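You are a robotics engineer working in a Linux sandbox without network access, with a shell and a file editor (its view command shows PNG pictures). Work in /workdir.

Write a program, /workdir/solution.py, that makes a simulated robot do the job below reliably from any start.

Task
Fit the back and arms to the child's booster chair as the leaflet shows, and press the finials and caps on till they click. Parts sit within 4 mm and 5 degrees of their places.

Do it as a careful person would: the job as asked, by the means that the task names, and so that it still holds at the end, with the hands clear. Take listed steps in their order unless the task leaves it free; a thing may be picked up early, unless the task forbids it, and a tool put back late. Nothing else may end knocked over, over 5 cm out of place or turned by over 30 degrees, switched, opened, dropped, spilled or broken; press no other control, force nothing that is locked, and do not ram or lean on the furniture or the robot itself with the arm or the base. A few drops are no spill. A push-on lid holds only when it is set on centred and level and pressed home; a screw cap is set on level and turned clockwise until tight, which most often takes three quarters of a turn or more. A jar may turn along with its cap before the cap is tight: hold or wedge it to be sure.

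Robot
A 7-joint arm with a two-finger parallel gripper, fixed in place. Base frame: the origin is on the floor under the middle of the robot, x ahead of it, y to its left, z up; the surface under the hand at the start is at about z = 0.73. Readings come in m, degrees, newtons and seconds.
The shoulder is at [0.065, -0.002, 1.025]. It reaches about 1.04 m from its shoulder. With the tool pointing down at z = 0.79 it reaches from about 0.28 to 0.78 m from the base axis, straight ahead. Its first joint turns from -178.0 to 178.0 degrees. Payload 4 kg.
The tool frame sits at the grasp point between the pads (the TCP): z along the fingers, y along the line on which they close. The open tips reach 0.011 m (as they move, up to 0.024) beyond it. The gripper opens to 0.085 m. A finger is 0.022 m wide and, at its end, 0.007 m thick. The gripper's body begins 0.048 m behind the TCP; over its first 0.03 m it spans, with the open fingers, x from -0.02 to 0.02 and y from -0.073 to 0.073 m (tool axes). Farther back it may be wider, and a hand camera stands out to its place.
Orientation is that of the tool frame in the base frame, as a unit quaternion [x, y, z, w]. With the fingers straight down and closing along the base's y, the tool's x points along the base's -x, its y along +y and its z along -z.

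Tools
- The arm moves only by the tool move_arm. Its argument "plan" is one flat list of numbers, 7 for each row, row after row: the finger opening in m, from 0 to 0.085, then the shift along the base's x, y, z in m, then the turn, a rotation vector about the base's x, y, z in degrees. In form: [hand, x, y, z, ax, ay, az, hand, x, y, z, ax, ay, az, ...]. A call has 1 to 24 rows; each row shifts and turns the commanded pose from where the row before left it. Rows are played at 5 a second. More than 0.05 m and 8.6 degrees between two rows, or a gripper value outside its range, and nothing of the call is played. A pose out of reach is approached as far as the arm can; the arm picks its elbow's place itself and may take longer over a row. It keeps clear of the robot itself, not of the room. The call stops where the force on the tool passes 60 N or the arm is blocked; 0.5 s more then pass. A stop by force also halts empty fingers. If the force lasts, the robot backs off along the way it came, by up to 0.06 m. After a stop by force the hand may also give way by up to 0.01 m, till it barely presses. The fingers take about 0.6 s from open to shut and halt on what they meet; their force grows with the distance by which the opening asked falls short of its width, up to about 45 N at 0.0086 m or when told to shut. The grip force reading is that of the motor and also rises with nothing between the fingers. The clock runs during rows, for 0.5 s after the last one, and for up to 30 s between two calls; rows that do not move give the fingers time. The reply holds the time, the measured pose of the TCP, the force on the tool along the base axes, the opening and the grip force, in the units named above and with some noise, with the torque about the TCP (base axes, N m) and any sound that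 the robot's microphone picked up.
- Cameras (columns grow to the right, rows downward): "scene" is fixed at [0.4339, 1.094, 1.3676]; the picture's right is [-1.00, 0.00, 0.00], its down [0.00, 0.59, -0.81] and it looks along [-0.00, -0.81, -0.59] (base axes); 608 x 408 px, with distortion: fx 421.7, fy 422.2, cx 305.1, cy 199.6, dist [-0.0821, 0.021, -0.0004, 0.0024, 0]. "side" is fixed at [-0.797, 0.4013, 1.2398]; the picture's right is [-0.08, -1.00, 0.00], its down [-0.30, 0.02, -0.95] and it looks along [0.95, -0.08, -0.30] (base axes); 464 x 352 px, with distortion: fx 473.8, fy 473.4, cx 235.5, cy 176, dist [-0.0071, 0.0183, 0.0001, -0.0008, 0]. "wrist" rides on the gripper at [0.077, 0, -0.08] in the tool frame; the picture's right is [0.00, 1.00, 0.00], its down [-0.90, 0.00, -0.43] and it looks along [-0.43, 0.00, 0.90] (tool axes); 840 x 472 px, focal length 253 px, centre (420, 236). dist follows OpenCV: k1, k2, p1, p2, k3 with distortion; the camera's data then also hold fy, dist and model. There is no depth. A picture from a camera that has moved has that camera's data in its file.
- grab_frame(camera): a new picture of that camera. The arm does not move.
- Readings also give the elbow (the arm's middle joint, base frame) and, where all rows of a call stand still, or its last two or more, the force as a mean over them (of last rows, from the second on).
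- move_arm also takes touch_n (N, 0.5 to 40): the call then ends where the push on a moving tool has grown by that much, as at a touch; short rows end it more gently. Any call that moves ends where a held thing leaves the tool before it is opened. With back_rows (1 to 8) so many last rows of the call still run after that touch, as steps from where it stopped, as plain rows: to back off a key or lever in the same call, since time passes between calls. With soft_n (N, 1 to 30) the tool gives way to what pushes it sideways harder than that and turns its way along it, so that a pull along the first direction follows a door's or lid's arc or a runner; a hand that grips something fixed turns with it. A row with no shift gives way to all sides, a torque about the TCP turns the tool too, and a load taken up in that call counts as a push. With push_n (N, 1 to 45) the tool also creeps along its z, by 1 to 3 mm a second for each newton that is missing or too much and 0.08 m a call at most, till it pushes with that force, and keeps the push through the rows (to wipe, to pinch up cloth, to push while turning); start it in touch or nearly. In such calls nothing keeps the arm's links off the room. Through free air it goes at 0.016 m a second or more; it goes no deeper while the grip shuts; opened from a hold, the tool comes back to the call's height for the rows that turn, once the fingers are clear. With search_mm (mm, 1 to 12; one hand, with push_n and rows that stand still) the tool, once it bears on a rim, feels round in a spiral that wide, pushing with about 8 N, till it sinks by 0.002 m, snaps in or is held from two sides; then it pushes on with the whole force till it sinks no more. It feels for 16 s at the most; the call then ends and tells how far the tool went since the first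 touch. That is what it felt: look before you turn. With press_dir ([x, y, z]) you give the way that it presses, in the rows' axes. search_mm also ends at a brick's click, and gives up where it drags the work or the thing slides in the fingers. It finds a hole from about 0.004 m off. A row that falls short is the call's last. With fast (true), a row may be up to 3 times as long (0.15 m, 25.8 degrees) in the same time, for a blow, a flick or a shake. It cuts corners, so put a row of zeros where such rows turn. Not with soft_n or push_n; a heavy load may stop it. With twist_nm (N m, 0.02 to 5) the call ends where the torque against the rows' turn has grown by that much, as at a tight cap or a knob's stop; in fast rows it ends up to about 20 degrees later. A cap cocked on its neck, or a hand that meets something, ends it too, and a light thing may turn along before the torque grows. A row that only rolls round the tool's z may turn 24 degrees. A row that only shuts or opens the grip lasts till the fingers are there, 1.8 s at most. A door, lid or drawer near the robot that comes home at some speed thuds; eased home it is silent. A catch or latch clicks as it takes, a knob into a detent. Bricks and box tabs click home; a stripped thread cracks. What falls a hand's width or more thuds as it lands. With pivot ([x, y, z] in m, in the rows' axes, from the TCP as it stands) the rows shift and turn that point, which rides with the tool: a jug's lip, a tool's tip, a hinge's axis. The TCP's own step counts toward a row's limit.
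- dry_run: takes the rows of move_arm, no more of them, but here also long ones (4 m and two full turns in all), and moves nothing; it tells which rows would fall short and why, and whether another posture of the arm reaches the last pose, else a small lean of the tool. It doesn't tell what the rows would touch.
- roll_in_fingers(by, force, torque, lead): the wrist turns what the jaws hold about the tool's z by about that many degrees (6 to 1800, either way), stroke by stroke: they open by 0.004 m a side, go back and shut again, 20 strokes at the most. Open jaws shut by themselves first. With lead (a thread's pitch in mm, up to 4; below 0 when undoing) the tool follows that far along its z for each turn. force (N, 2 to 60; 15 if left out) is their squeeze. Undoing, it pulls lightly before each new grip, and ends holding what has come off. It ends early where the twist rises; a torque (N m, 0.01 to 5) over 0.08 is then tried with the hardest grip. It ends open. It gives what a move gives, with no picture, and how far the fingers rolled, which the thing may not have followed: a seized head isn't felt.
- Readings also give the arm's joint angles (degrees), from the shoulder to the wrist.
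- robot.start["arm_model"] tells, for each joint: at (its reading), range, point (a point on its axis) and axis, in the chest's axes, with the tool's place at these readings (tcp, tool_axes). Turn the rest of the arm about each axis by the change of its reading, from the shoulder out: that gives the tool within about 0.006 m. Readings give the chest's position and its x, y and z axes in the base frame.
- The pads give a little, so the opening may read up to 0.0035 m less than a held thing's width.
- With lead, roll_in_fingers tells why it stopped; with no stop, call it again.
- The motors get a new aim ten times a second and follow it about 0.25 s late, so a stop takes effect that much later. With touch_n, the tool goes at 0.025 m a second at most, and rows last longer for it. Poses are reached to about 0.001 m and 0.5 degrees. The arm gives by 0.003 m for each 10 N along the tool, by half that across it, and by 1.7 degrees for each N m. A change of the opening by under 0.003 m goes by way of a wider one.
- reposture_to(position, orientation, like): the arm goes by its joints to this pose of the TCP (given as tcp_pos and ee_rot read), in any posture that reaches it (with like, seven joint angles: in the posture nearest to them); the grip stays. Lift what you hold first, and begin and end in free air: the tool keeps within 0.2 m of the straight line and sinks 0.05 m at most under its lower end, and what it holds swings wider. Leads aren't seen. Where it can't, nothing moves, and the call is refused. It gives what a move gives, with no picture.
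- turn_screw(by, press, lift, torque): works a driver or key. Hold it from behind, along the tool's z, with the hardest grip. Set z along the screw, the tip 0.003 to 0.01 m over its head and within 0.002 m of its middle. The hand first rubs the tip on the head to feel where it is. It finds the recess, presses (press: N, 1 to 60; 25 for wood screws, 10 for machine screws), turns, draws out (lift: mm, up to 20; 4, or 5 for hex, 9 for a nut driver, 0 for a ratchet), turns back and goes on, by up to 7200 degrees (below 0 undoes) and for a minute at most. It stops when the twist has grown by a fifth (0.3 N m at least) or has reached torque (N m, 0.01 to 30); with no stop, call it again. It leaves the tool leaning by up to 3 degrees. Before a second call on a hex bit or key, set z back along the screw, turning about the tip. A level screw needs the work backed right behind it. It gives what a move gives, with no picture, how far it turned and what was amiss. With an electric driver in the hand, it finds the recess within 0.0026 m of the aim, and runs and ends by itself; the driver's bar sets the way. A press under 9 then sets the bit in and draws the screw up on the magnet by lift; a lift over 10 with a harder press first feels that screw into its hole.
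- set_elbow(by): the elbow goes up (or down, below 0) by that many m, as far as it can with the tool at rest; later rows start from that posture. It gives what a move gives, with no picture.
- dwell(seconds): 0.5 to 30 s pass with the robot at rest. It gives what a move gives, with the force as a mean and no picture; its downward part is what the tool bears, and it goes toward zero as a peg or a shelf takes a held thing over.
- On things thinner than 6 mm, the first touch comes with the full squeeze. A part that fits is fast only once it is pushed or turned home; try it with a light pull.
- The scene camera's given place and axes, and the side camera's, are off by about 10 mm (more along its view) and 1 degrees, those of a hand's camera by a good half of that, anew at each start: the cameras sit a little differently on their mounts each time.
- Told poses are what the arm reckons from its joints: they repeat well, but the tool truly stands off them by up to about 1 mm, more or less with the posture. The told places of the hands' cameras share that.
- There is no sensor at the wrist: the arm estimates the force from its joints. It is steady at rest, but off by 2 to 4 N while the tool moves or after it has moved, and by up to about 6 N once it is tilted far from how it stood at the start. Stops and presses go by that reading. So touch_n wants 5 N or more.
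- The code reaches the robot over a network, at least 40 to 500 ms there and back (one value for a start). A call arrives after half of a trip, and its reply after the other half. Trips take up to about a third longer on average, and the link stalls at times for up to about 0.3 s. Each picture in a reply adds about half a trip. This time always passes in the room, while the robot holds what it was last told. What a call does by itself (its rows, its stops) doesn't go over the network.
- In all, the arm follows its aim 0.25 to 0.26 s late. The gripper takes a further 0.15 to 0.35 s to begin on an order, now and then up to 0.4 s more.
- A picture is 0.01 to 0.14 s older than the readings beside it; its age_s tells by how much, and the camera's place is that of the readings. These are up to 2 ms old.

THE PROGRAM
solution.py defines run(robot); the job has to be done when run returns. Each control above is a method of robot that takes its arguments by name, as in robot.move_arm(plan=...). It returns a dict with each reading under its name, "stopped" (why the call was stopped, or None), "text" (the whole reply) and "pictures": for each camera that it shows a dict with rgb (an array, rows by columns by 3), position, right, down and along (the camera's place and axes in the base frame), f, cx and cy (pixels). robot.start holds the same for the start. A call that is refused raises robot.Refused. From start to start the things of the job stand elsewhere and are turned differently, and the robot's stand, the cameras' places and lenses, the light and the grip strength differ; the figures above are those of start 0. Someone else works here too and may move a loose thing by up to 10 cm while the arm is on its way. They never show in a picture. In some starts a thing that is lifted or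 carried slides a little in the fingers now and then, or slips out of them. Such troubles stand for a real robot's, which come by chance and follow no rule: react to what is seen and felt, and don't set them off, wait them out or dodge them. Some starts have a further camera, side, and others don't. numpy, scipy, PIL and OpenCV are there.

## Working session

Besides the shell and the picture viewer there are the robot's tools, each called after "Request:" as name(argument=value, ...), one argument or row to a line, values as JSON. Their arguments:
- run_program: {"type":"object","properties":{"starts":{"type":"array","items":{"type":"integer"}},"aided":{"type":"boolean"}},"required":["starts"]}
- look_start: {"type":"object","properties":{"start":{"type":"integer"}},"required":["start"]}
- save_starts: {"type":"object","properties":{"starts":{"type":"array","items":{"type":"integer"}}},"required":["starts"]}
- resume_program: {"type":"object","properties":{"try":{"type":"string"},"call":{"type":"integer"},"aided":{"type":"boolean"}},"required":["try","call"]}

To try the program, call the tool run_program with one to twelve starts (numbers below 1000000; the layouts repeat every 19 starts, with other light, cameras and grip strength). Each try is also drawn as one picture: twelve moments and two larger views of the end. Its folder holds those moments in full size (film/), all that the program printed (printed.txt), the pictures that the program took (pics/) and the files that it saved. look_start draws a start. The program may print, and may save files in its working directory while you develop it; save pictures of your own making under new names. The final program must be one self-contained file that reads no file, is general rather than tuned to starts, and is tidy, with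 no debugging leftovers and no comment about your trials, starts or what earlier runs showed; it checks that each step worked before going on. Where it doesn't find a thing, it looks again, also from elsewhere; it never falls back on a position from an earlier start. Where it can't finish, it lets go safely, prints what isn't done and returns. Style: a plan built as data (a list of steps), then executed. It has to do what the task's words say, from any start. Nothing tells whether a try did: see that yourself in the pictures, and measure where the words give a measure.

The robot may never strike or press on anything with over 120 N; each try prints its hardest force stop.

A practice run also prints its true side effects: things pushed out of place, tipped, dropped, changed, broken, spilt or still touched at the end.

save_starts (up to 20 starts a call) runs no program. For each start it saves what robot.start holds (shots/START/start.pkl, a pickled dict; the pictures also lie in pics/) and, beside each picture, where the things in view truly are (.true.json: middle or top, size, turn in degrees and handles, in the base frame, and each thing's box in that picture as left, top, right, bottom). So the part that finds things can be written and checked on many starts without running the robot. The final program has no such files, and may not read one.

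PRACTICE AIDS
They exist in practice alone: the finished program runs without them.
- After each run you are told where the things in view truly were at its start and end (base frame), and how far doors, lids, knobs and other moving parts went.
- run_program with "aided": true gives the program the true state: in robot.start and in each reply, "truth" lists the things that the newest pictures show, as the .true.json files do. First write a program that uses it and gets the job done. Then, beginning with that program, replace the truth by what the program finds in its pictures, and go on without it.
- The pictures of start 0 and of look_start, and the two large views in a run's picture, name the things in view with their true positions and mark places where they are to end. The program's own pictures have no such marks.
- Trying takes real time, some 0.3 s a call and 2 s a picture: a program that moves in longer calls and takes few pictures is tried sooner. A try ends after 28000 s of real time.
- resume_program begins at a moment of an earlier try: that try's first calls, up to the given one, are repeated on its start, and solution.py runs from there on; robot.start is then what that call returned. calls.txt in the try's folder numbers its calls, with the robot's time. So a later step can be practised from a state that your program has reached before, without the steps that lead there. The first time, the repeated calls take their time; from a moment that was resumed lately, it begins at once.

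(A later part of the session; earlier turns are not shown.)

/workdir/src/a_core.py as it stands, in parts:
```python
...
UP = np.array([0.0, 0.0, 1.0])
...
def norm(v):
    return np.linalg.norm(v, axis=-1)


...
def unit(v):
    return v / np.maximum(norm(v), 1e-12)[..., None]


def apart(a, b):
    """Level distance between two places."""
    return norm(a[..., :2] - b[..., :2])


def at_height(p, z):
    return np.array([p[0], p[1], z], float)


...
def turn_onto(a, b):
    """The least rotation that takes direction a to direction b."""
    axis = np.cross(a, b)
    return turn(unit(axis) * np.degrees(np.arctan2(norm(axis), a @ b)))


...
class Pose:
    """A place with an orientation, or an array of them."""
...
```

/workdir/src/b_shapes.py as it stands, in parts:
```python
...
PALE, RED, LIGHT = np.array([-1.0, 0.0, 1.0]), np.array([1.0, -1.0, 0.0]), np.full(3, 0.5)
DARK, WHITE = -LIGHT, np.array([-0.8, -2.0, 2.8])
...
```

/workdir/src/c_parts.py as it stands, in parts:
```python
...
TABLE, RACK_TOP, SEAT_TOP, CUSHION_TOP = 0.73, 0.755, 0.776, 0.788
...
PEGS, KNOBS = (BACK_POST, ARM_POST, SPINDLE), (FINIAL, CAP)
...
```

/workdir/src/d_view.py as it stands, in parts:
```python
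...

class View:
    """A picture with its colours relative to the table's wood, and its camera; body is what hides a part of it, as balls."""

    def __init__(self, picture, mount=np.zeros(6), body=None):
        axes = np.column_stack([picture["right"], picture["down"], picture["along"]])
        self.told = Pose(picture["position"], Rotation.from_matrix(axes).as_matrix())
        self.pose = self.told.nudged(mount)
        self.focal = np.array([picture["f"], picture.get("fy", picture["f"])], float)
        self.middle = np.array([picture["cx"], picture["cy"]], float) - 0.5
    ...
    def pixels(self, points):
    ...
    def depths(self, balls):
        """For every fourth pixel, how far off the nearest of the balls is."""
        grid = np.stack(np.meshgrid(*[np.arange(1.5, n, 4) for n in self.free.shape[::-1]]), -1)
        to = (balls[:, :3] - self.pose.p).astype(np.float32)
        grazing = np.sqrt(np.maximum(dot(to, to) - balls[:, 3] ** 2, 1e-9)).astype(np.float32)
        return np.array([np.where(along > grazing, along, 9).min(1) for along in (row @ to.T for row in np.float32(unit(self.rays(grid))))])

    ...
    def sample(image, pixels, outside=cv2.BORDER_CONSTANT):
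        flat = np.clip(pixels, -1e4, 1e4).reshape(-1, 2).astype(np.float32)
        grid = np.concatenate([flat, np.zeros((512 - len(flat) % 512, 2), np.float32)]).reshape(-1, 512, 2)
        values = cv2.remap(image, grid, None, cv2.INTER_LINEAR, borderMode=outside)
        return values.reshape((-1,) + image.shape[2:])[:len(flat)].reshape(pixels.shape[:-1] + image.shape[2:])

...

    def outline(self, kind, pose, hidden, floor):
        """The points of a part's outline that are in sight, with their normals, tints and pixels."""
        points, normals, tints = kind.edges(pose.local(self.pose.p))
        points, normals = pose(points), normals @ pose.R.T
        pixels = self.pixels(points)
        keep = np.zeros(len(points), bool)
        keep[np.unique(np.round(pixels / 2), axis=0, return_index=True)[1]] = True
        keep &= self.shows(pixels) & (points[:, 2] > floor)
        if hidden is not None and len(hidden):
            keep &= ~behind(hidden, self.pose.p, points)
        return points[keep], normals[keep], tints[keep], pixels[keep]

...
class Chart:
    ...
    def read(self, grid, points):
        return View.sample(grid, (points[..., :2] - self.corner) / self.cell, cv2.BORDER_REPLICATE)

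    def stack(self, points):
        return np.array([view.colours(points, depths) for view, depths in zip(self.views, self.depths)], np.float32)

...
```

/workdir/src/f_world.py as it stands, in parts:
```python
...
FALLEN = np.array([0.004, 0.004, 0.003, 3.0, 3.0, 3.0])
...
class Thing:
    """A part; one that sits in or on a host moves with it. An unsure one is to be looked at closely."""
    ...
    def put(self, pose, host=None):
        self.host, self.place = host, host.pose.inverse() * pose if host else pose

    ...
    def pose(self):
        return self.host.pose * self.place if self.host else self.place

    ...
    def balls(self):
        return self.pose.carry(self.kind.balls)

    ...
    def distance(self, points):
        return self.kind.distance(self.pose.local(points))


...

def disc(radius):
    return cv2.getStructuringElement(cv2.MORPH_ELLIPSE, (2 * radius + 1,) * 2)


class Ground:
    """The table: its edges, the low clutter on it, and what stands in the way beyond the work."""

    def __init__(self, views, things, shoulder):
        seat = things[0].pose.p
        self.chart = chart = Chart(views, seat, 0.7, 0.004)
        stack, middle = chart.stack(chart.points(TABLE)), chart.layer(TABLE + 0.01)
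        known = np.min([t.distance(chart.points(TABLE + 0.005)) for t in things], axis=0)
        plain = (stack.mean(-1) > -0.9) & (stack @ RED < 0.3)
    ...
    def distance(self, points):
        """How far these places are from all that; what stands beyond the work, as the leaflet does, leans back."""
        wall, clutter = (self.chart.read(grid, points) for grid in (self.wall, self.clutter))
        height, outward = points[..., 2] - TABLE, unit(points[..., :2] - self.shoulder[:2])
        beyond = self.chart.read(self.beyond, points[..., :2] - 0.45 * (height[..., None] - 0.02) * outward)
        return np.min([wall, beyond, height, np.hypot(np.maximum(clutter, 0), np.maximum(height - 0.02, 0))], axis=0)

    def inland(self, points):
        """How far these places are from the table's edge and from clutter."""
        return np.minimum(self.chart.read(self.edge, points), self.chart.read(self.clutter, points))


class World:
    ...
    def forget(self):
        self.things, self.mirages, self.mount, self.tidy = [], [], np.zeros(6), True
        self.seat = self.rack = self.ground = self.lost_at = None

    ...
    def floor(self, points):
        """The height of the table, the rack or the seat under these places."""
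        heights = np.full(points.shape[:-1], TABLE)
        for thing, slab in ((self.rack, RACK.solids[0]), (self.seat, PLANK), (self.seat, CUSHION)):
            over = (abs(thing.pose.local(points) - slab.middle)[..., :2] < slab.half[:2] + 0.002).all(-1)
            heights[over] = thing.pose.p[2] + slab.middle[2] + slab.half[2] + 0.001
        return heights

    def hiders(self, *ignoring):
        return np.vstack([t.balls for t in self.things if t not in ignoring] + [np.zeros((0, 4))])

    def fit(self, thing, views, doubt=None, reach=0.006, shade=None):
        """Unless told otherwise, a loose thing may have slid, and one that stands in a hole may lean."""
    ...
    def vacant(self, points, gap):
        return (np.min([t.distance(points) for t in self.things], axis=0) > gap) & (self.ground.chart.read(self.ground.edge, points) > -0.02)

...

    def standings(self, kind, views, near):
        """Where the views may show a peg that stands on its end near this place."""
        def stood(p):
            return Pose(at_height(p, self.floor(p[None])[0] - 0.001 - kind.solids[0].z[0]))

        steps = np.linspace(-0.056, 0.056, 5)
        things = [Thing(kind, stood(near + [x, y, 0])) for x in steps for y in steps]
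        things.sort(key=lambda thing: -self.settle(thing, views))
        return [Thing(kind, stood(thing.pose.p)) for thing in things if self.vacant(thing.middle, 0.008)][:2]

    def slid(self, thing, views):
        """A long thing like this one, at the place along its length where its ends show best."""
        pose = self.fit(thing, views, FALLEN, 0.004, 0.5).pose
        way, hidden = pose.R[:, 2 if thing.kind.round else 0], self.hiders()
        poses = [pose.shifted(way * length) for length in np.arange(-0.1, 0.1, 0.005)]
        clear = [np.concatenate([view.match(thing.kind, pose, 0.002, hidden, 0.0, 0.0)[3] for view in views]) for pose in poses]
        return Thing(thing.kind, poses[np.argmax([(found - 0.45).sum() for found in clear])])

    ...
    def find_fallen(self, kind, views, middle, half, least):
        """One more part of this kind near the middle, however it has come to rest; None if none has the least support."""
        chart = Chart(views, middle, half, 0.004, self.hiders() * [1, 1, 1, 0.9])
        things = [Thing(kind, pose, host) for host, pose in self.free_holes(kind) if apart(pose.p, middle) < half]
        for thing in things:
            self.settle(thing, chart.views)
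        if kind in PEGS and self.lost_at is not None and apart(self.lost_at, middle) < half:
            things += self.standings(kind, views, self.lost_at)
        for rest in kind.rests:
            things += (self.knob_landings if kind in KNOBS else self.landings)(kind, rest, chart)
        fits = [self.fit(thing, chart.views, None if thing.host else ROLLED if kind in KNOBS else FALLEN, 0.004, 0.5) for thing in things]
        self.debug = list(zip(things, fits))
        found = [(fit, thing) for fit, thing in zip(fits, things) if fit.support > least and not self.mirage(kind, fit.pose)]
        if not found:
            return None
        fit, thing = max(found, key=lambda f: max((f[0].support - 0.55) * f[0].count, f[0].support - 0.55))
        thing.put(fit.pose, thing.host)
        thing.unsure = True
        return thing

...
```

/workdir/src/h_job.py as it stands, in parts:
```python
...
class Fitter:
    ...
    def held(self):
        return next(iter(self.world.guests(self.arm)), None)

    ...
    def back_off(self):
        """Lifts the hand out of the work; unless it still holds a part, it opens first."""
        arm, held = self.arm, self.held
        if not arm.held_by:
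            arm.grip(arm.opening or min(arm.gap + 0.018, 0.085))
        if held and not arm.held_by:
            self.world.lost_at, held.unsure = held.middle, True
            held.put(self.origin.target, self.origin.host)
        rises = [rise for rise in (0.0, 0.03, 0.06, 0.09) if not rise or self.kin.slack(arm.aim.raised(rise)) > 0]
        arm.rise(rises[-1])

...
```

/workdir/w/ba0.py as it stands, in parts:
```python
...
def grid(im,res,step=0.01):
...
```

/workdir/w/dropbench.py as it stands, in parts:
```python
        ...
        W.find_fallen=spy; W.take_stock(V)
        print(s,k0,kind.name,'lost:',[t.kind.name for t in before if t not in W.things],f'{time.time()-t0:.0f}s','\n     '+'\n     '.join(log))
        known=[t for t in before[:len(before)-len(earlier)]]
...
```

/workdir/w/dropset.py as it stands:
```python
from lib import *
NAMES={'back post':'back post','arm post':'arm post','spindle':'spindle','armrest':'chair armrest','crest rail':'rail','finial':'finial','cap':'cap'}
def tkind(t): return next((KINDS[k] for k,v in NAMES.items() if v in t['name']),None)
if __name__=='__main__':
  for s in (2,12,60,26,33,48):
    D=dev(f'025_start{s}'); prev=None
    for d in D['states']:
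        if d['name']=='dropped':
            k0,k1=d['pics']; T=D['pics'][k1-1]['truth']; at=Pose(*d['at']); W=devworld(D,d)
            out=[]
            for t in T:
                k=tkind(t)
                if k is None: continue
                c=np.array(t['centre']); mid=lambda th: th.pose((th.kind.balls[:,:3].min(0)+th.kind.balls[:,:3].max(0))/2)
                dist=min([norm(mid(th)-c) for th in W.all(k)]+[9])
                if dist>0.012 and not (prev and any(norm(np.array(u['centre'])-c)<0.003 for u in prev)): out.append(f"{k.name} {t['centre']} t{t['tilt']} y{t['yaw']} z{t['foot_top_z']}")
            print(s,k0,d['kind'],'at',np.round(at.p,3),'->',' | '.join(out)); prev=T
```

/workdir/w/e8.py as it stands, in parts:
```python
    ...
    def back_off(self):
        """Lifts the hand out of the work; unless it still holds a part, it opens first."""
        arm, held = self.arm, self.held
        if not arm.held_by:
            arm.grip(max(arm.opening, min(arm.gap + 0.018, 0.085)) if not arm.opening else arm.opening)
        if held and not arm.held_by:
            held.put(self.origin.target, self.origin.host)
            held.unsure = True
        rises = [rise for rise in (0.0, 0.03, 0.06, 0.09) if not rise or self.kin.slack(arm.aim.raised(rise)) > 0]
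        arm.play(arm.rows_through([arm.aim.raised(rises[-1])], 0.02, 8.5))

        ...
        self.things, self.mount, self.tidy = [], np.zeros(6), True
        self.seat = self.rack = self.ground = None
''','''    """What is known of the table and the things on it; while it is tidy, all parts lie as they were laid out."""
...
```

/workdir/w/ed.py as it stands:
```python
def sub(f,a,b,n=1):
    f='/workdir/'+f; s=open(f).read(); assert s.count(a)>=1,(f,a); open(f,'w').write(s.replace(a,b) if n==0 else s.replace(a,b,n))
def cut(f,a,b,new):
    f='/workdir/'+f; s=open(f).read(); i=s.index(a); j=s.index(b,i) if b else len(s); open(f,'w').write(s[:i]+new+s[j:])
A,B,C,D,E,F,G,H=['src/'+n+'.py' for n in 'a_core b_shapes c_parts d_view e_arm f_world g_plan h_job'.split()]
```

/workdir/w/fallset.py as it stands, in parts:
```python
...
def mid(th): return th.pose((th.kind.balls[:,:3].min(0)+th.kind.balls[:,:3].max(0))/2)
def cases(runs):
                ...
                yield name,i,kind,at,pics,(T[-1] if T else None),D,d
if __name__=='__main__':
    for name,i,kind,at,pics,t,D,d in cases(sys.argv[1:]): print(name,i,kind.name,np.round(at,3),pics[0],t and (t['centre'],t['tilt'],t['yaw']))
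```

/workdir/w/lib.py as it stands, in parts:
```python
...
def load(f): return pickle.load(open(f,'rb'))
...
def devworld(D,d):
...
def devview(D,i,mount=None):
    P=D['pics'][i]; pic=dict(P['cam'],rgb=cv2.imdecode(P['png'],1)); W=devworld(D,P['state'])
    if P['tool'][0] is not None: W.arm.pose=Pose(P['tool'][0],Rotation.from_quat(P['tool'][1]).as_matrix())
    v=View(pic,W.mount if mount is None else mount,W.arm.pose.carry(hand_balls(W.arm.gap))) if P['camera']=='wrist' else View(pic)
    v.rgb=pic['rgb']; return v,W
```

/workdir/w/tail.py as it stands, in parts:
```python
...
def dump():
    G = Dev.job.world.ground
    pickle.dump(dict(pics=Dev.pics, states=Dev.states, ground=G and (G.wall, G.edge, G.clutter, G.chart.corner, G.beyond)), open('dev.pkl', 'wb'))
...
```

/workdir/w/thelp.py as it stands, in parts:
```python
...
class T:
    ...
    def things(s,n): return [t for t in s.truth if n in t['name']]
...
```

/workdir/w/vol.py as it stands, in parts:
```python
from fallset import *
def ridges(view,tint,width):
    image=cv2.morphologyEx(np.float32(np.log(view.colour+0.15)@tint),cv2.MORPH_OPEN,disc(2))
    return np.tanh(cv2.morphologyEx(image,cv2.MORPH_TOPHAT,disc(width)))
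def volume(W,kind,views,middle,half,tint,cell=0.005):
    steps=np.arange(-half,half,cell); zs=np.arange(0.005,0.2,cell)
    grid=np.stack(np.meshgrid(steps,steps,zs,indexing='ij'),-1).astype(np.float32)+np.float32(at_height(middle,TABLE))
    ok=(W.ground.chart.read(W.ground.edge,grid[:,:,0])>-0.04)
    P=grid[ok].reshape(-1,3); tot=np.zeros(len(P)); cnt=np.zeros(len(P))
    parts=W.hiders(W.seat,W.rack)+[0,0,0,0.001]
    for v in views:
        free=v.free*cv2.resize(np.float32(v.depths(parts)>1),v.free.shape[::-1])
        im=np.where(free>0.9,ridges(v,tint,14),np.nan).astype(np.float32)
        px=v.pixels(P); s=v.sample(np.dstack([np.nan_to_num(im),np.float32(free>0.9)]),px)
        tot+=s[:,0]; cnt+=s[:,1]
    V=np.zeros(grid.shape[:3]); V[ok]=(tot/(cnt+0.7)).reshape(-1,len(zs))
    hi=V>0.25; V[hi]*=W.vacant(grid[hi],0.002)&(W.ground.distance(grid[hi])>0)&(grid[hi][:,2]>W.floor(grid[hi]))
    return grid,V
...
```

View /workdir/w/a.png

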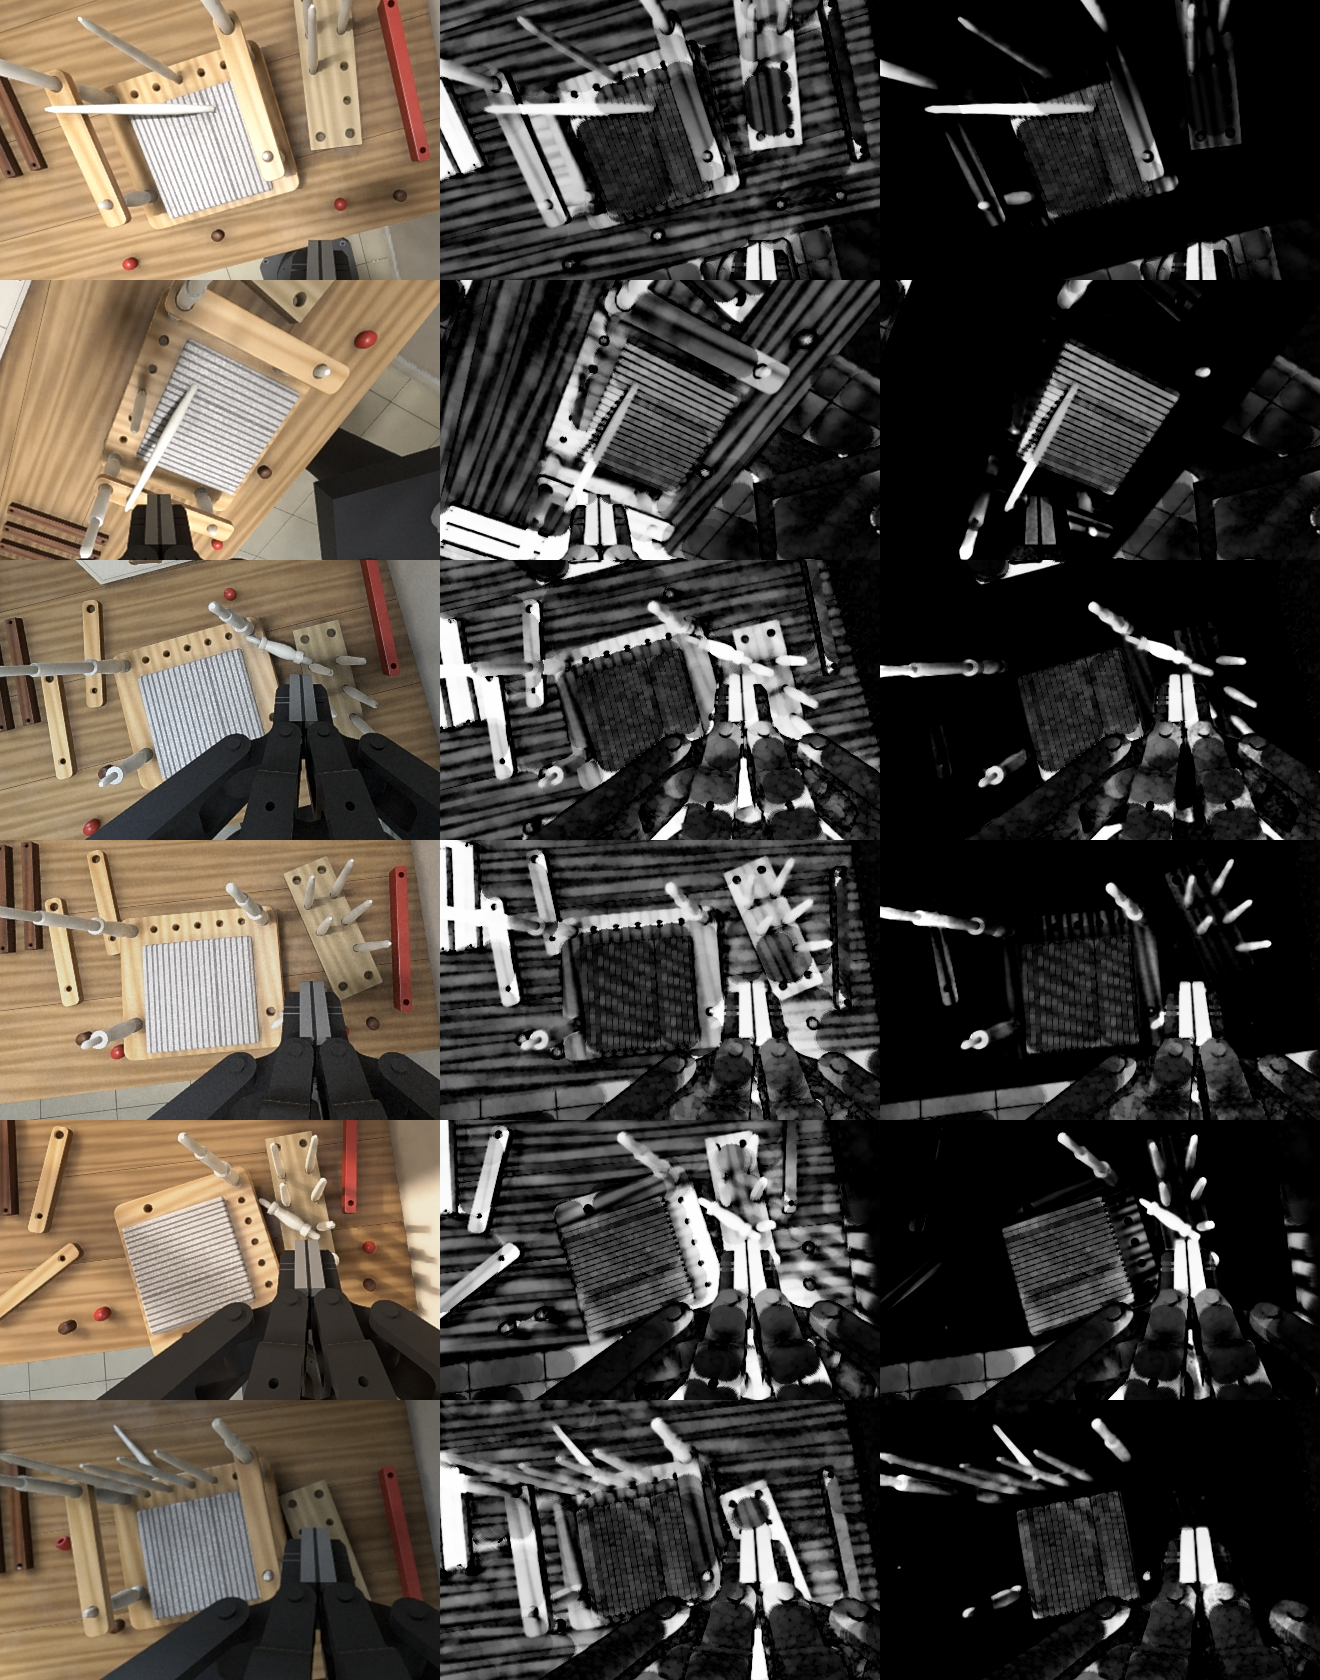

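```bash
cd /workdir/w; python3 - <<'E'
s=open('vol.py').read()
s=s.replace('''def ridges(view,tint,width):
    image=cv2.morphologyEx(np.float32(np.log(view.colour+0.15)@tint),cv2.MORPH_OPEN,disc(2))
    return np.tanh(cv2.morphologyEx(image,cv2.MORPH_TOPHAT,disc(width)))''','''def ridges(view,kind,width):
    L=np.float32(np.log((view.colour+0.15)/1.15))
    image=cv2.morphologyEx(np.float32(L@kind.rests[0].signs[0][2]),cv2.MORPH_OPEN,disc(2))
    return np.tanh(0.8*cv2.morphologyEx(image,cv2.MORPH_TOPHAT,disc(width)))*np.clip(2*L@kind.solids[0].tint-0.4,0,1)''')
s=s.replace("ridges(v,tint,14)","ridges(v,kind,14 if kind in PEGS else 20)")
s=s.replace(">-0.04)",">0.0)&(np.minimum(W.seat.distance(grid[:,:,4]),W.rack.distance(grid[:,:,4]))<0.17)")
open('vol.py','w').write(s)
E
python3 vol.py 028 029 030 031; tail -12 a.txt | cut -c1-250
```

```text
028_start0 back post tilt 0 2s 0.50 e132/89 l30 | 0.49 e104/209 l47 | 0.44 e139/73 l26 | 0.43 e103/102 l34
028_start1 spindle tilt 2 1s 0.56 e202/159 l34 | 0.53 e164/71 l18 | 0.52 e165/190 l58 | 0.51 e211/112 l22
028_start1 spindle tilt 0 2s 0.58 e285/202 l34 | 0.53 e206/60 l18 | 0.51 e184/286 l58 | 0.50 e313/86 l17
028_start1 crest rail tilt 90 2s 0.45 e11/1 l86 | 0.43 e15/12 l90 | 0.43 e23/7 l84 | 0.39 e23/1 l77
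028_start2 back post tilt 0 1s 0.55 e126/114 l29 | 0.54 e6/37 l3 | 0.48 e121/106 l29 | 0.47 e152/95 l28
028_start2 armrest tilt 0 1s 0.59 e10/2 l90 | 0.58 e8/10 l90 | 0.56 e281/82 l32 | 0.55 e19/14 l78
028_start2 spindle tilt 92 2s 0.60 e268/65 l29 | 0.54 e241/126 l51 | 0.53 e264/31 l27 | 0.52 e255/86 l37
028_start3 back post tilt 90 2s 0.80 e12/5 l82 | 0.78 e35/0 l69 | 0.71 e32/8 l86 | 0.71 e51/10 l62
028_start4 back post tilt 90 1s 0.84 e6/8 l84 | 0.73 e21/4 l81 | 0.60 e17/14 l73 | 0.54 e9/17 l90
028_start4 arm post tilt 90 1s 0.80 e3/4 l84 | 0.79 e24/0 l68 | 0.74 e18/5 l70 | 0.70 e30/12 l42
028_start8 back post tilt 0 1s 0.52 e5/17 l2 | 0.49 e10/18 l10 | 0.48 e32/39 l49 | 0.46 e184/165 l45
028_start8 arm post tilt 0 1s 0.69 e335/107 l90 | 0.57 e6/20 l8 | 0.57 e336/236 l45 | 0.56 e349/191 l35
028_start8 arm post tilt 90 2s 0.70 e1020/340 l90 | 0.56 e1156/194 l36 | 0.56 e1186/50 l45 | 0.55 e1030/315 l76
029_start10 spindle tilt 92 2s 0.59 e25/64 l36 | 0.56 e10/10 l82 | 0.55 e47/29 l45 | 0.52 e29/7 l68
029_start10 spindle tilt 11 1s 0.38 e214/6 l85 | 0.38 e172/61 l36 | 0.35 e141/109 l28 | 0.35 e209/7 l34
029_start11 armrest tilt 21 1s 0.50 e210/251 l46 | 0.44 e127/225 l40 | 0.44 e221/219 l38 | 0.43 e147/201 l38
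029_start13 spindle tilt 92 1s 0.57 e5/5 l86 | 0.48 e21/79 l32 | 0.44 e308/15 l45 | 0.41 e16/76 l8
029_start14 armrest tilt 0 2s 0.65 e5/6 l87 | 0.61 e21/5 l82 | 0.60 e11/8 l87 | 0.59 e120/77 l46
029_start5 arm post tilt 93 2s 0.84 e7/7 l87 | 0.76 e8/5 l90 | 0.75 e6/1 l61 | 0.75 e15/1 l65
029_start6 arm post tilt 90 2s 0.77 e7/1 l77 | 0.77 e24/7 l68 | 0.73 e22/8 l90 | 0.72 e37/19 l46
029_start7 arm post tilt 55 2s 0.81 e6/4 l47 | 0.78 e9/11 l49 | 0.72 e9/15 l25 | 0.64 e7/9 l27
029_start7 spindle tilt 92 1s 0.79 e5/4 l85 | 0.57 e18/19 l72 | 0.52 e26/7 l77 | 0.49 e34/7 l66
029_start7 spindle tilt 92 1s 0.81 e3/1 l90 | 0.75 e15/6 l86 | 0.61 e60/25 l45 | 0.57 e25/9 l71
029_start9 arm post tilt 74 1s 0.83 e1/2 l71 | 0.74 e7/11 l42 | 0.73 e18/3 l54 | 0.71 e7/4 l86
030_start129 armrest tilt 10 1s 0.50 e298/97 l38 | 0.48 e166/73 l36 | 0.45 e185/18 l46 | 0.45 e290/13 l3
031_start134 armrest tilt 0 2s 0.58 e302/131 l38 | 0.50 e14/90 l64 | 0.49 e78/263 l90 | 0.49 e320/109 l28
031_start147 spindle tilt 61 2s 0.67 e5/7 l56 | 0.56 e189/74 l37 | 0.54 e8/17 l82 | 0.54 e16/3 l36
2 6s crest  3 [31 10  0]
3 9s park fin; park fin; pull seat 50; crest  3 [40 10  0]
4 16s park fin; park cap; park cap; pull seat 65; crest  2 [19 10  0]
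5 16s park fin; park fin; park cap; pull seat 165; crest  2 [ 5 10  0]
6 15s park fin; park cap; pull seat 115; pull seat 15; crest  11 [23 10 22]
7 10s park fin; park cap; pull seat 105; crest  7 [16 10 14]
8 4s crest  2 [10 10  0]
9 11s crest  13 [21  0 22]; park cre; crest  2 [30  0  0]
10 7s park fin; park arm; crest  10 [ 26 -10  14]
11 10s crest  4 [-76  20   0]; finial 9 [-63 -10   0]; park fin
12 12s park cap; pull seat 65; pull armrest 75; crest  2 [18 10  0]
13 13s park fin; park cap; pull seat 120; crest  10 [-146    0  -14]
```

```bash
cd /workdir/w; cat > vol.py <<'E'
from fallset import *
def likeness(view,kind,parts):
    L=np.float32(np.log((view.colour+0.15)/1.15))
    image=cv2.morphologyEx(np.float32(L@kind.rests[0].signs[0][2]),cv2.MORPH_OPEN,disc(2))
    like=np.tanh(0.8*cv2.morphologyEx(image,cv2.MORPH_TOPHAT,disc(14 if kind in PEGS else 20)))*np.clip(2*L@kind.solids[0].tint-0.4,0,1)
    free=view.free*cv2.resize(np.float32(view.depths(parts)>1),view.free.shape[::-1])
    return cv2.GaussianBlur(np.float32((like-0.3)*free),(0,0),2)
def leanings(W,kind,views,middle,half,cell=0.005,most=3):
    parts=W.hiders(W.seat,W.rack)+[0,0,0,0.001]; images=[likeness(v,kind,parts) for v in views]
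    def score(P): return sum(v.sample(im,v.pixels(P)) for v,im in zip(views,images))/len(views)
    steps=np.arange(-half,half,cell); length=norm(np.ptp(kind.balls[:,:3],axis=0))
    P=np.stack(np.meshgrid(steps,steps,0.0),-1).reshape(-1,3)+at_height(middle,TABLE)
    P=P[(W.ground.chart.read(W.ground.edge,P)>0)&(np.minimum(W.seat.distance(P),W.rack.distance(P))<0.17)]
    P=(P[:,None]+np.outer(np.arange(cell,0.2,cell),UP)).reshape(-1,3)
    s=score(P); P=P[np.argsort(-s)[:6000]]; P=P[W.vacant(P,0.002)&(P[:,2]>W.floor(P))][:1200]
    rng=np.random.default_rng(0); a,b=(P[rng.integers(len(P),size=40000)] for _ in 'ab'); d=norm(a-b); keep=np.nonzero((d>0.3*length)&(d<length))[0][:6000]
    L=np.stack([(a+b)[keep]/2,unit(b-a)[keep]*length/2],1); t=np.linspace(-1,1,25)[:,None]
    def rate(L):
        Q=L[:,None,0]+t*unit(L[:,None,1])*length/2
        return np.where(Q[...,2]>W.floor(Q),score(Q),-0.3).mean(1)
    out=[]; sc=rate(L)
    for _ in range(most):
        best=L[sc.argmax()]; near=norm(L[:,0]-best[0])<0.04
        for spread in (0.006,0.004,0.003,0.002,0.001):
            T=best+rng.normal(size=(200,2,3))*spread; T[:,0]+=unit(best[1])*rng.normal(size=(200,1))*3*spread; r=rate(T); best=T[np.argsort(-r)[:8]].mean(0)
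        out.append((r.max(),best[0],unit(best[1]))); sc[near]=-9
    return out
if __name__=='__main__':
  for name,i,kind,at,pics,t,D,d in cases(sys.argv[1:]):
    if kind in KNOBS or not t or t['centre'][2]<0.5: continue
    W=devworld(D,d); W.things.remove(W.held); views=[devview(D,j)[0] for j in pics]; t0=time.time()
    out=leanings(W,kind,views,W.seat.pose.p,0.45); res=[]
    for s,m,w in out:
        for way in (w,-w):
            if kind.round: R=turn_onto(UP,way)
            else: y=unit(np.cross(UP,way)); R=np.column_stack([way,y,np.cross(way,y)])
            th=Thing(kind,Pose(m-R@kind.middle,R)); th=W.slid(th,views); f=W.fit(th,views,FALLEN,0.004,0.5); th.put(f.pose)
            res.append(((f.support-0.55)*f.count,f"{f.support:.2f}/{f.count} e{norm(mid(th)-t['centre'])*1000:.0f} l{f.pose.lean:.0f}"))
    print(name,kind.name,'t',t['tilt'],f'{time.time()-t0:.0f}s',' '.join(f"{s:.2f} e{norm(np.cross(m-t['centre'],w))*1000:.0f}/{abs((m-t['centre'])@w)*1000:.0f} l{np.degrees(np.arccos(abs(w[2]))):.0f}" for s,m,w in out[:2]),'=>',' | '.join(x[1] for x in sorted(res)[::-1][:3]),flush=True)
E
python3 vol.py 028 029 030 031; tail -5 a.txt | cut -c1-250
```

```text
028_start0 back post t 0 9s 0.26 e134/100 l33 0.26 e134/100 l34 => 0.21/190 e338 l133 | 0.26/263 e290 l50 | 0.23/438 e175 l33
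028_start1 spindle t 2 5s 0.27 e204/164 l32 0.18 e169/73 l15 => 0.23/164 e218 l165 | 0.21/169 e211 l14 | 0.28/211 e292 l36
028_start1 spindle t 0 5s 0.27 e289/202 l32 0.23 e280/214 l35 => 0.25/154 e261 l13 | 0.23/149 e258 l165 | 0.26/179 e409 l141
028_start1 crest rail t 90 3s 0.16 e9/3 l90 0.16 e9/2 l90 => 0.54/567 e17 l12 | 0.54/566 e17 l12 | 0.54/568 e17 l12
028_start2 back post t 0 9s 0.37 e4/21 l1 0.37 e4/21 l1 => 0.81/577 e1 l0 | 0.81/576 e1 l0 | 0.22/240 e251 l149
028_start2 armrest t 0 2s 0.24 e8/4 l87 0.24 e286/56 l32 => 0.21/220 e298 l59 | 0.26/257 e22 l44 | 0.20/219 e295 l58
028_start2 spindle t 92 5s 0.30 e266/77 l30 0.30 e266/77 l31 => 0.22/221 e302 l150 | 0.22/232 e301 l149 | 0.21/229 e291 l31
028_start3 back post t 90 7s 0.41 e6/1 l86 0.38 e33/8 l68 => 0.98/513 e1 l90 | 0.97/511 e1 l90 | 0.58/518 e27 l107
028_start4 back post t 90 8s 0.57 e3/7 l84 0.57 e3/7 l85 => 0.89/679 e0 l90 | 0.89/676 e0 l90 | 0.89/675 e0 l90
028_start4 arm post t 90 6s 0.47 e3/3 l84 0.44 e18/5 l63 => 0.79/323 e1 l90 | 0.65/320 e3 l90 | 0.46/227 e16 l64
028_start8 back post t 0 7s 0.27 e204/188 l38 0.25 e3/23 l3 => 0.92/379 e3 l0 | 0.24/154 e350 l142 | 0.22/165 e298 l28
028_start8 arm post t 0 6s 0.28 e351/64 l82 0.30 e361/240 l31 => 0.20/99 e493 l33 | 0.22/105 e492 l147 | 0.24/132 e406 l31
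029_start10 spindle t 92 5s 0.22 e32/52 l41 0.22 e24/63 l36 => 0.36/147 e27 l37 | 0.44/345 e35 l117 | 0.30/162 e43 l136
029_start10 spindle t 11 5s 0.28 e142/165 l59 0.11 e138/125 l57 => 0.28/157 e212 l121 | 0.38/306 e227 l85 | 0.37/310 e239 l100
029_start11 armrest t 21 2s 0.19 e222/264 l42 0.19 e217/248 l43 => 0.26/244 e318 l47 | 0.26/248 e308 l48 | 0.24/251 e298 l48
029_start13 spindle t 92 5s 0.22 e307/81 l41 0.18 e3/4 l86 => 0.86/351 e1 l92 | 0.77/349 e3 l87 | 0.27/121 e341 l43
029_start14 armrest t 0 3s 0.31 e6/2 l88 0.29 e118/96 l43 => 0.98/664 e2 l2 | 0.84/662 e2 l2 | 0.30/224 e153 l47
029_start5 arm post t 93 6s 0.58 e2/3 l90 0.39 e10/43 l13 => 0.92/475 e1 l93 | 0.70/468 e4 l85 | 0.27/80 e361 l38
029_start6 arm post t 90 6s 0.41 e7/2 l83 0.36 e35/31 l35 => 0.86/325 e3 l91 | 0.85/331 e3 l90 | 0.63/323 e6 l91
029_start7 arm post t 55 6s 0.51 e3/3 l49 0.51 e3/2 l49 => 0.89/284 e1 l56 | 0.89/285 e1 l56 | 0.89/284 e1 l56
029_start7 spindle t 92 5s 0.45 e2/1 l87 0.45 e2/1 l86 => 0.97/496 e2 l92 | 0.97/493 e2 l92 | 0.97/491 e2 l92
029_start7 spindle t 92 5s 0.51 e2/2 l86 0.51 e2/6 l90 => 0.94/583 e1 l92 | 0.94/586 e1 l92 | 0.93/589 e1 l92
029_start9 arm post t 74 6s 0.60 e1/2 l68 0.42 e174/220 l70 => 0.93/434 e1 l74 | 0.74/426 e3 l106 | 0.33/169 e281 l30
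030_start129 armrest t 10 2s 0.23 e290/43 l2 0.23 e52/40 l46 => 0.26/228 e54 l43 | 0.20/200 e66 l44 | 0.27/389 e321 l54
031_start134 armrest t 0 2s 0.33 e17/12 l75 0.27 e303/114 l37 => 0.62/539 e11 l11 | 0.50/502 e26 l13 | 0.31/226 e306 l53
031_start147 spindle t 61 5s 0.40 e3/1 l59 0.39 e3/2 l59 => 0.79/675 e2 l60 | 0.78/682 e2 l60 | 0.78/680 e2 l60
14 6s pull armrest 30; armres 15 [76 10  0]; crest  7 [29  0 14]
15 9s park fin; pull seat 125; crest  6 [25 10 14]
16 11s park fin; pull seat 25; pull armrest 60; park arm; crest  3 [33 10  0]
17 11s park fin; park cap; pull seat 100; armres 10 [-38  10   0]; crest  6 [26  0 14]
18 10s pull seat 30; crest  16 [17 10  0]; park cre; armres 10 [63 30  0]; park arm; crest  3 [31 10  0]
```

```bash
cd /workdir/w; cat stuck.py; cat > e3.py <<'E'
from ed import *
sub(D,'''    def outline(self, kind, pose, hidden, floor):''','''    def ridges(self, tint, known):
        """How much each pixel looks like a part of a peg with this tint (above zero); nil where the known balls show."""
        colours = np.float32(np.log((self.colour + 0.15) / 1.15))
        image = cv2.morphologyEx(np.float32(colours @ tint), cv2.MORPH_OPEN, disc(2))
        alike = np.tanh(0.8 * cv2.morphologyEx(image, cv2.MORPH_TOPHAT, disc(14))) * np.clip(2 * colours @ WHITE - 0.4, 0, 1)
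        free = self.free * cv2.resize(np.float32(self.depths(known) > 1), self.free.shape[::-1])
        return cv2.GaussianBlur(np.float32((alike - 0.3) * free), (0, 0), 2)

    def outline(self, kind, pose, hidden, floor):''')
cut(F,'def disc(radius):','class Ground:','')
sub(D,'class View:','''def disc(radius):
    return cv2.getStructuringElement(cv2.MORPH_ELLIPSE, (2 * radius + 1,) * 2)


class View:''')
cut(F,'    def standings(self','    def slid(self','''    def leanings(self, kind, chart):
        """Where the chart's views may show a peg at any slope, as it leans on the chair or the rack or stands on end."""
        known, random = self.hiders(self.seat, self.rack) + [0, 0, 0, 0.001], np.random.default_rng(0)
        images = [view.ridges(kind.rests[0].signs[0][2], known) for view in chart.views]
        half, places = np.ptp(kind.balls[:, 2]) / 2, chart.points(TABLE)

        def shown(points):
            return sum(view.sample(image, view.pixels(points)) for view, image in zip(chart.views, images))

        def rated(lines):
            points = lines[:, :1] + np.linspace(-half, half, 25)[:, None] * unit(lines[:, 1:])
            return np.where(points[..., 2] > self.floor(points), shown(points), -1).mean(1)

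        near = (self.ground.inland(places) > 0) & (np.minimum(self.seat.distance(places), self.rack.distance(places)) < 0.12)
        points = (places[near][:, None] + np.outer(np.arange(0.005, 0.2, 0.005), UP)).reshape(-1, 3)
        points = points[np.argsort(-shown(points))[:9000]]
        points = points[self.vacant(points, 0.002) & (points[:, 2] > self.floor(points))][:2000]
        if not len(points):
            return []
        a, b = random.choice(points, (2, 50000))
        lines = np.stack([(a + b) / 2, half * unit(b - a)], 1)[abs(norm(a - b) / half - 1.3) < 0.7][:6000]
        scores, things = rated(lines), []
        while len(things) < 8 and scores.max(initial=0) > 0:
            best = lines[scores.argmax()]
            for spread in (0.006, 0.004, 0.003, 0.002, 0.001):
                tries = best + spread * (random.normal(size=(200, 2, 3)) + random.normal(size=(200, 1, 1)) * [3 * unit(best[1]), 0 * UP])
                best = tries[np.argsort(-rated(tries))[:8]].mean(0)
            scores[(norm(np.cross(lines[:, 0] - best[0], unit(best[1]))) < 0.03) | (scores == scores.max())] = 0
            for R in (turn_onto(UP, side * unit(best[1])) for side in (1, -1)):
                things.append(self.slid(Thing(kind, Pose(best[0] - R @ kind.middle, R)), chart.views))
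        return things

''')
sub(F,'''        if kind in PEGS and self.lost_at is not None and apart(self.lost_at, middle) < half:
            things += self.standings(kind, views, self.lost_at)
''','''        if kind in PEGS:
            things += self.leanings(kind, chart)
''')
sub(F,"self.seat = self.rack = self.ground = self.lost_at = None","self.seat = self.rack = self.ground = None")
sub(H,"self.world.lost_at, held.unsure = held.middle, True","held.unsure = True")
E
python3 e3.py; cat > fb.py <<'E'
from fallset import *
out={}
for name,i,kind,at,pics,t,D,d in cases(sys.argv[2:]):
    if not t or t['centre'][2]<0.5 or (sys.argv[1]!='all' and kind not in PEGS): continue
    W=devworld(D,d); W.things.remove(W.held); views=[devview(D,j)[0] for j in pics]; t0=time.time()
    th=W.find_fallen(kind,views,W.seat.pose.p,0.52,0.45)
    L=sorted(W.debug,key=lambda x:-(x[1].support-0.55)*x[1].count); e=lambda f:norm(mid(Thing(kind,f.pose))-t['centre'])*1000
    good=next((f for _,f in L if e(f)<8),None); bad=next((f for _,f in L if e(f)>25),None); sh=lambda f:f and f"{f.support:.2f}/{f.count} e{e(f):.0f} l{f.pose.lean:.0f}"
    print(name,i,kind.name,'t',t['tilt'],f'{time.time()-t0:.0f}s','OK ' if th and norm(mid(th)-t['centre'])<.008 else 'BAD',sh(good),'| false',sh(bad),flush=True)
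    if good: out[name,i]=(good.pose.p,good.pose.R)
old=load('fallen.pkl') if os.path.exists('fallen.pkl') else {}
pickle.dump({**old,**out},open('fallen.pkl','wb'))
E
python3 fb.py pegs 028 029 031
```

```text
from lib import *
from maps import wmap
def state(run):
    D=dev(run); d=[s for s in D['states'] if s['name']=='rearrange'][-1]; return devworld(D,d)
def fallen(W): return [t for t in W.spare() if t.pose.lean>10 and t.kind in PEGS]
if __name__=='__main__':
  ims=[]
  for run in sys.argv[1:]:
    W=state(run); P=Planner(W,W.kin); ims.append(wmap(W,W.kin,S=330,title=run))
    for t in fallen(W):
        f=lambda: [(t.kind.grips.index(g),round(float(c.min()),1)) for g,c,*_ in P.picks(t,True)]
        a=f(); T=W.things; W.things=[u for u in T if u is t or u.fitted or not u.kind.grips]; b=f(); W.things=T
        w=W.ground.wall; W.ground.wall=w+0.05; c=f(); W.ground.wall=w
        print(run,t.kind.name,W.kin.polar(Pose(t.middle,DOWN))[:3].round(3),'lean',round(t.pose.lean),'now',a,'no spare',b,'no wall',c)
  cv2.imwrite('a.png',np.hstack(ims))
028_start0 16 back post t 0 18s BAD None | false 0.45/560 e396 l92
028_start1 63 spindle t 2 14s OK  0.79/388 e2 l2 | false 0.62/386 e576 l89
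028_start1 71 spindle t 0 13s OK  0.88/372 e1 l0 | false 0.51/392 e711 l90
028_start2 14 back post t 0 14s OK  0.81/576 e1 l0 | false 0.09/120 e135 l151
028_start2 85 spindle t 92 11s BAD None | false 0.51/292 e664 l90
028_start3 16 back post t 90 14s OK  0.98/511 e1 l90 | false 0.38/233 e65 l147
028_start4 21 back post t 90 14s OK  0.89/679 e0 l90 | false 0.46/602 e30 l88
028_start4 41 arm post t 90 11s OK  0.81/317 e1 l90 | false 0.24/139 e192 l51
028_start8 5 back post t 0 14s OK  0.92/379 e3 l0 | false 0.49/626 e551 l90
028_start8 24 arm post t 0 12s OK  0.86/250 e2 l0 | false 0.48/345 e518 l91
029_start10 80 spindle t 92 11s OK  0.96/253 e3 l92 | false 0.61/425 e324 l86
029_start10 96 spindle t 11 11s BAD None | false 0.57/450 e343 l89
029_start13 69 spindle t 92 9s OK  0.87/355 e3 l92 | false 0.54/338 e437 l81
029_start5 36 arm post t 93 10s OK  0.93/472 e1 l93 | false 0.42/94 e55 l11
029_start6 33 arm post t 90 10s OK  0.87/333 e3 l90 | false 0.30/163 e39 l146
029_start7 37 arm post t 55 10s OK  0.89/284 e1 l56 | false 0.54/198 e439 l88
029_start7 65 spindle t 92 10s OK  0.97/499 e2 l92 | false 0.47/294 e489 l84
029_start7 87 spindle t 92 10s OK  0.94/583 e1 l92 | false 0.50/264 e463 l93
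029_start9 27 arm post t 74 12s OK  0.92/438 e1 l74 | false 0.39/169 e280 l27
031_start147 62 spindle t 61 12s OK  0.78/682 e2 l60 | false 0.64/435 e408 l90
```

```bash
cd /workdir/w; cat > vf.py <<'E'
from fallset import *
ims=[]
for name,i,kind,at,pics,t,D,d in cases(['028','029']):
    if (name,i) not in (('028_start0',16),('029_start10',96),('028_start2',85)): continue
    W=devworld(D,d); W.things.remove(W.held); row=[];row2=[]
    for j in pics:
        v=devview(D,j)[0]; r=v.ridges(kind.rests[0].signs[0][2],W.hiders(W.seat,W.rack)+[0,0,0,.001])
        c=v.pixels(np.array(t['centre'])).astype(int); x=np.clip(c[0]-140,0,560); y=np.clip(c[1]-110,0,252); sl=np.s_[y:y+220,x:x+280]
        row.append(v.rgb[sl][...,::-1]); row2.append(np.repeat(np.uint8(255*(r+.3).clip(0,1))[...,None],3,2)[sl])
    ims+=[np.hstack(row),np.hstack(row2)]
cv2.imwrite('a.png',np.vstack(ims))
E
python3 vf.py
```

```text
(no output)
```

View /workdir/w/a.png

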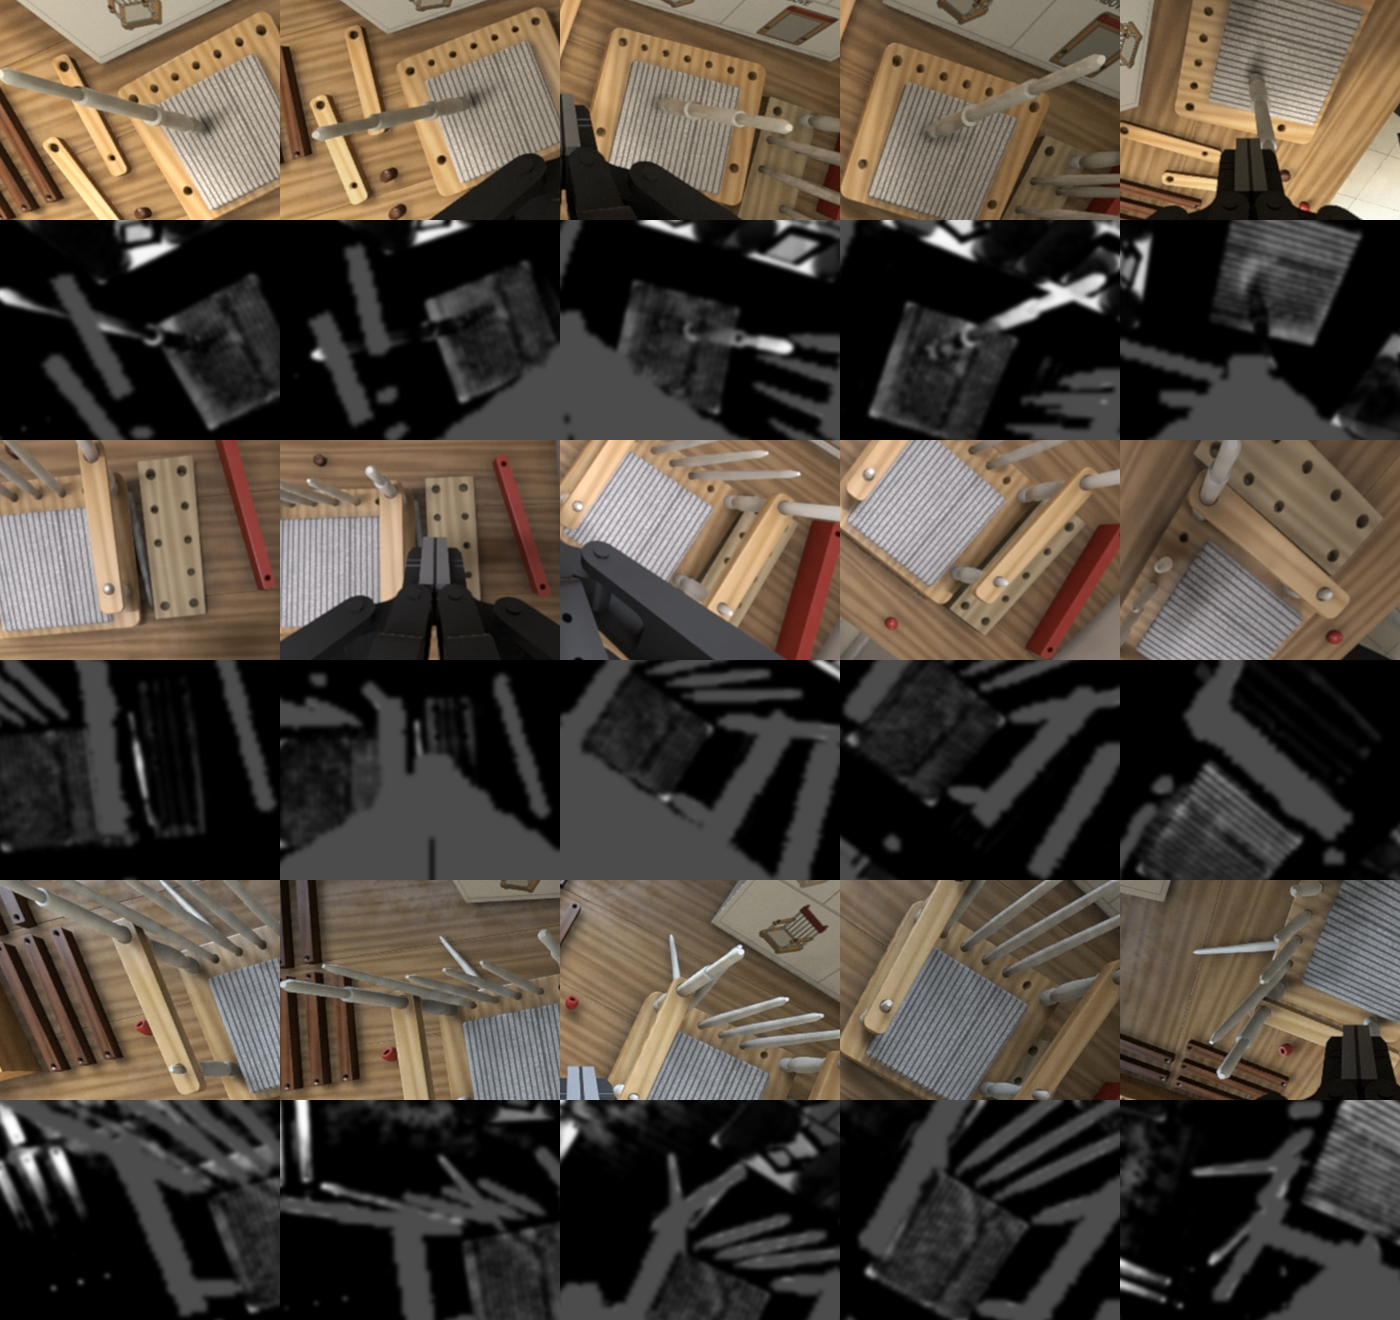

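```bash
cd /workdir/w; cat > e4.py <<'E'
from ed import *
cut(D,"    def ridges(self","    def outline(self",'''    def ridges(self, known):
        """How much each pixel looks like a part of a peg (above zero); nil where the known balls show."""
        colours = np.float32(np.log((self.colour + 0.15) / 1.15))
        image = cv2.morphologyEx(np.float32(colours @ np.column_stack([PALE + 1.6 * LIGHT, WHITE])), cv2.MORPH_OPEN, disc(2))
        alike = np.tanh(cv2.morphologyEx(image, cv2.MORPH_TOPHAT, disc(17)).max(-1)) * np.clip(2 * colours @ WHITE - 0.4, 0, 1)
        free = self.free * cv2.resize(np.float32(self.depths(known) > 1), self.free.shape[::-1])
        return cv2.GaussianBlur(np.float32((alike - 0.3) * free), (0, 0), 2)

''')
sub(F,"view.ridges(kind.rests[0].signs[0][2], known)","view.ridges(known)")
E
python3 e4.py; python3 fb.py pegs 028 > a.txt & python3 fb.py pegs 029 031; wait; cat a.txt
```

```text
029_start10 80 spindle t 92 14s OK  0.98/259 e3 l92 | false 0.61/425 e324 l86
029_start10 96 spindle t 11 15s BAD None | false 0.57/450 e343 l89
029_start13 69 spindle t 92 13s OK  0.87/355 e3 l92 | false 0.54/338 e437 l81
029_start5 36 arm post t 93 14s OK  0.93/472 e1 l93 | false 0.38/87 e348 l132
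029_start6 33 arm post t 90 14s OK  0.87/333 e3 l90 | false 0.27/164 e164 l30
029_start7 37 arm post t 55 14s OK  0.89/285 e1 l56 | false 0.54/198 e439 l88
029_start7 65 spindle t 92 14s OK  0.97/499 e2 l92 | false 0.47/294 e489 l84
029_start7 87 spindle t 92 15s OK  0.94/587 e1 l92 | false 0.50/264 e463 l93
029_start9 27 arm post t 74 17s OK  0.93/439 e1 l74 | false 0.34/204 e26 l157
031_start147 62 spindle t 61 16s OK  0.78/682 e2 l60 | false 0.64/435 e408 l90
028_start0 16 back post t 0 17s BAD None | false 0.45/560 e396 l92
028_start1 63 spindle t 2 13s OK  0.79/388 e2 l2 | false 0.62/386 e576 l89
028_start1 71 spindle t 0 12s OK  0.88/372 e1 l0 | false 0.51/392 e711 l90
028_start2 14 back post t 0 15s OK  0.81/575 e1 l0 | false 0.14/181 e208 l55
028_start2 85 spindle t 92 14s BAD None | false 0.51/292 e664 l90
028_start3 16 back post t 90 18s OK  0.98/511 e1 l90 | false 0.45/274 e59 l143
028_start4 21 back post t 90 15s OK  0.89/679 e0 l90 | false 0.44/610 e30 l88
028_start4 41 arm post t 90 15s OK  0.81/317 e1 l90 | false 0.39/202 e37 l121
028_start8 5 back post t 0 19s OK  0.93/378 e3 l0 | false 0.49/626 e551 l90
028_start8 24 arm post t 0 17s OK  0.86/250 e2 l0 | false 0.48/345 e518 l91
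```

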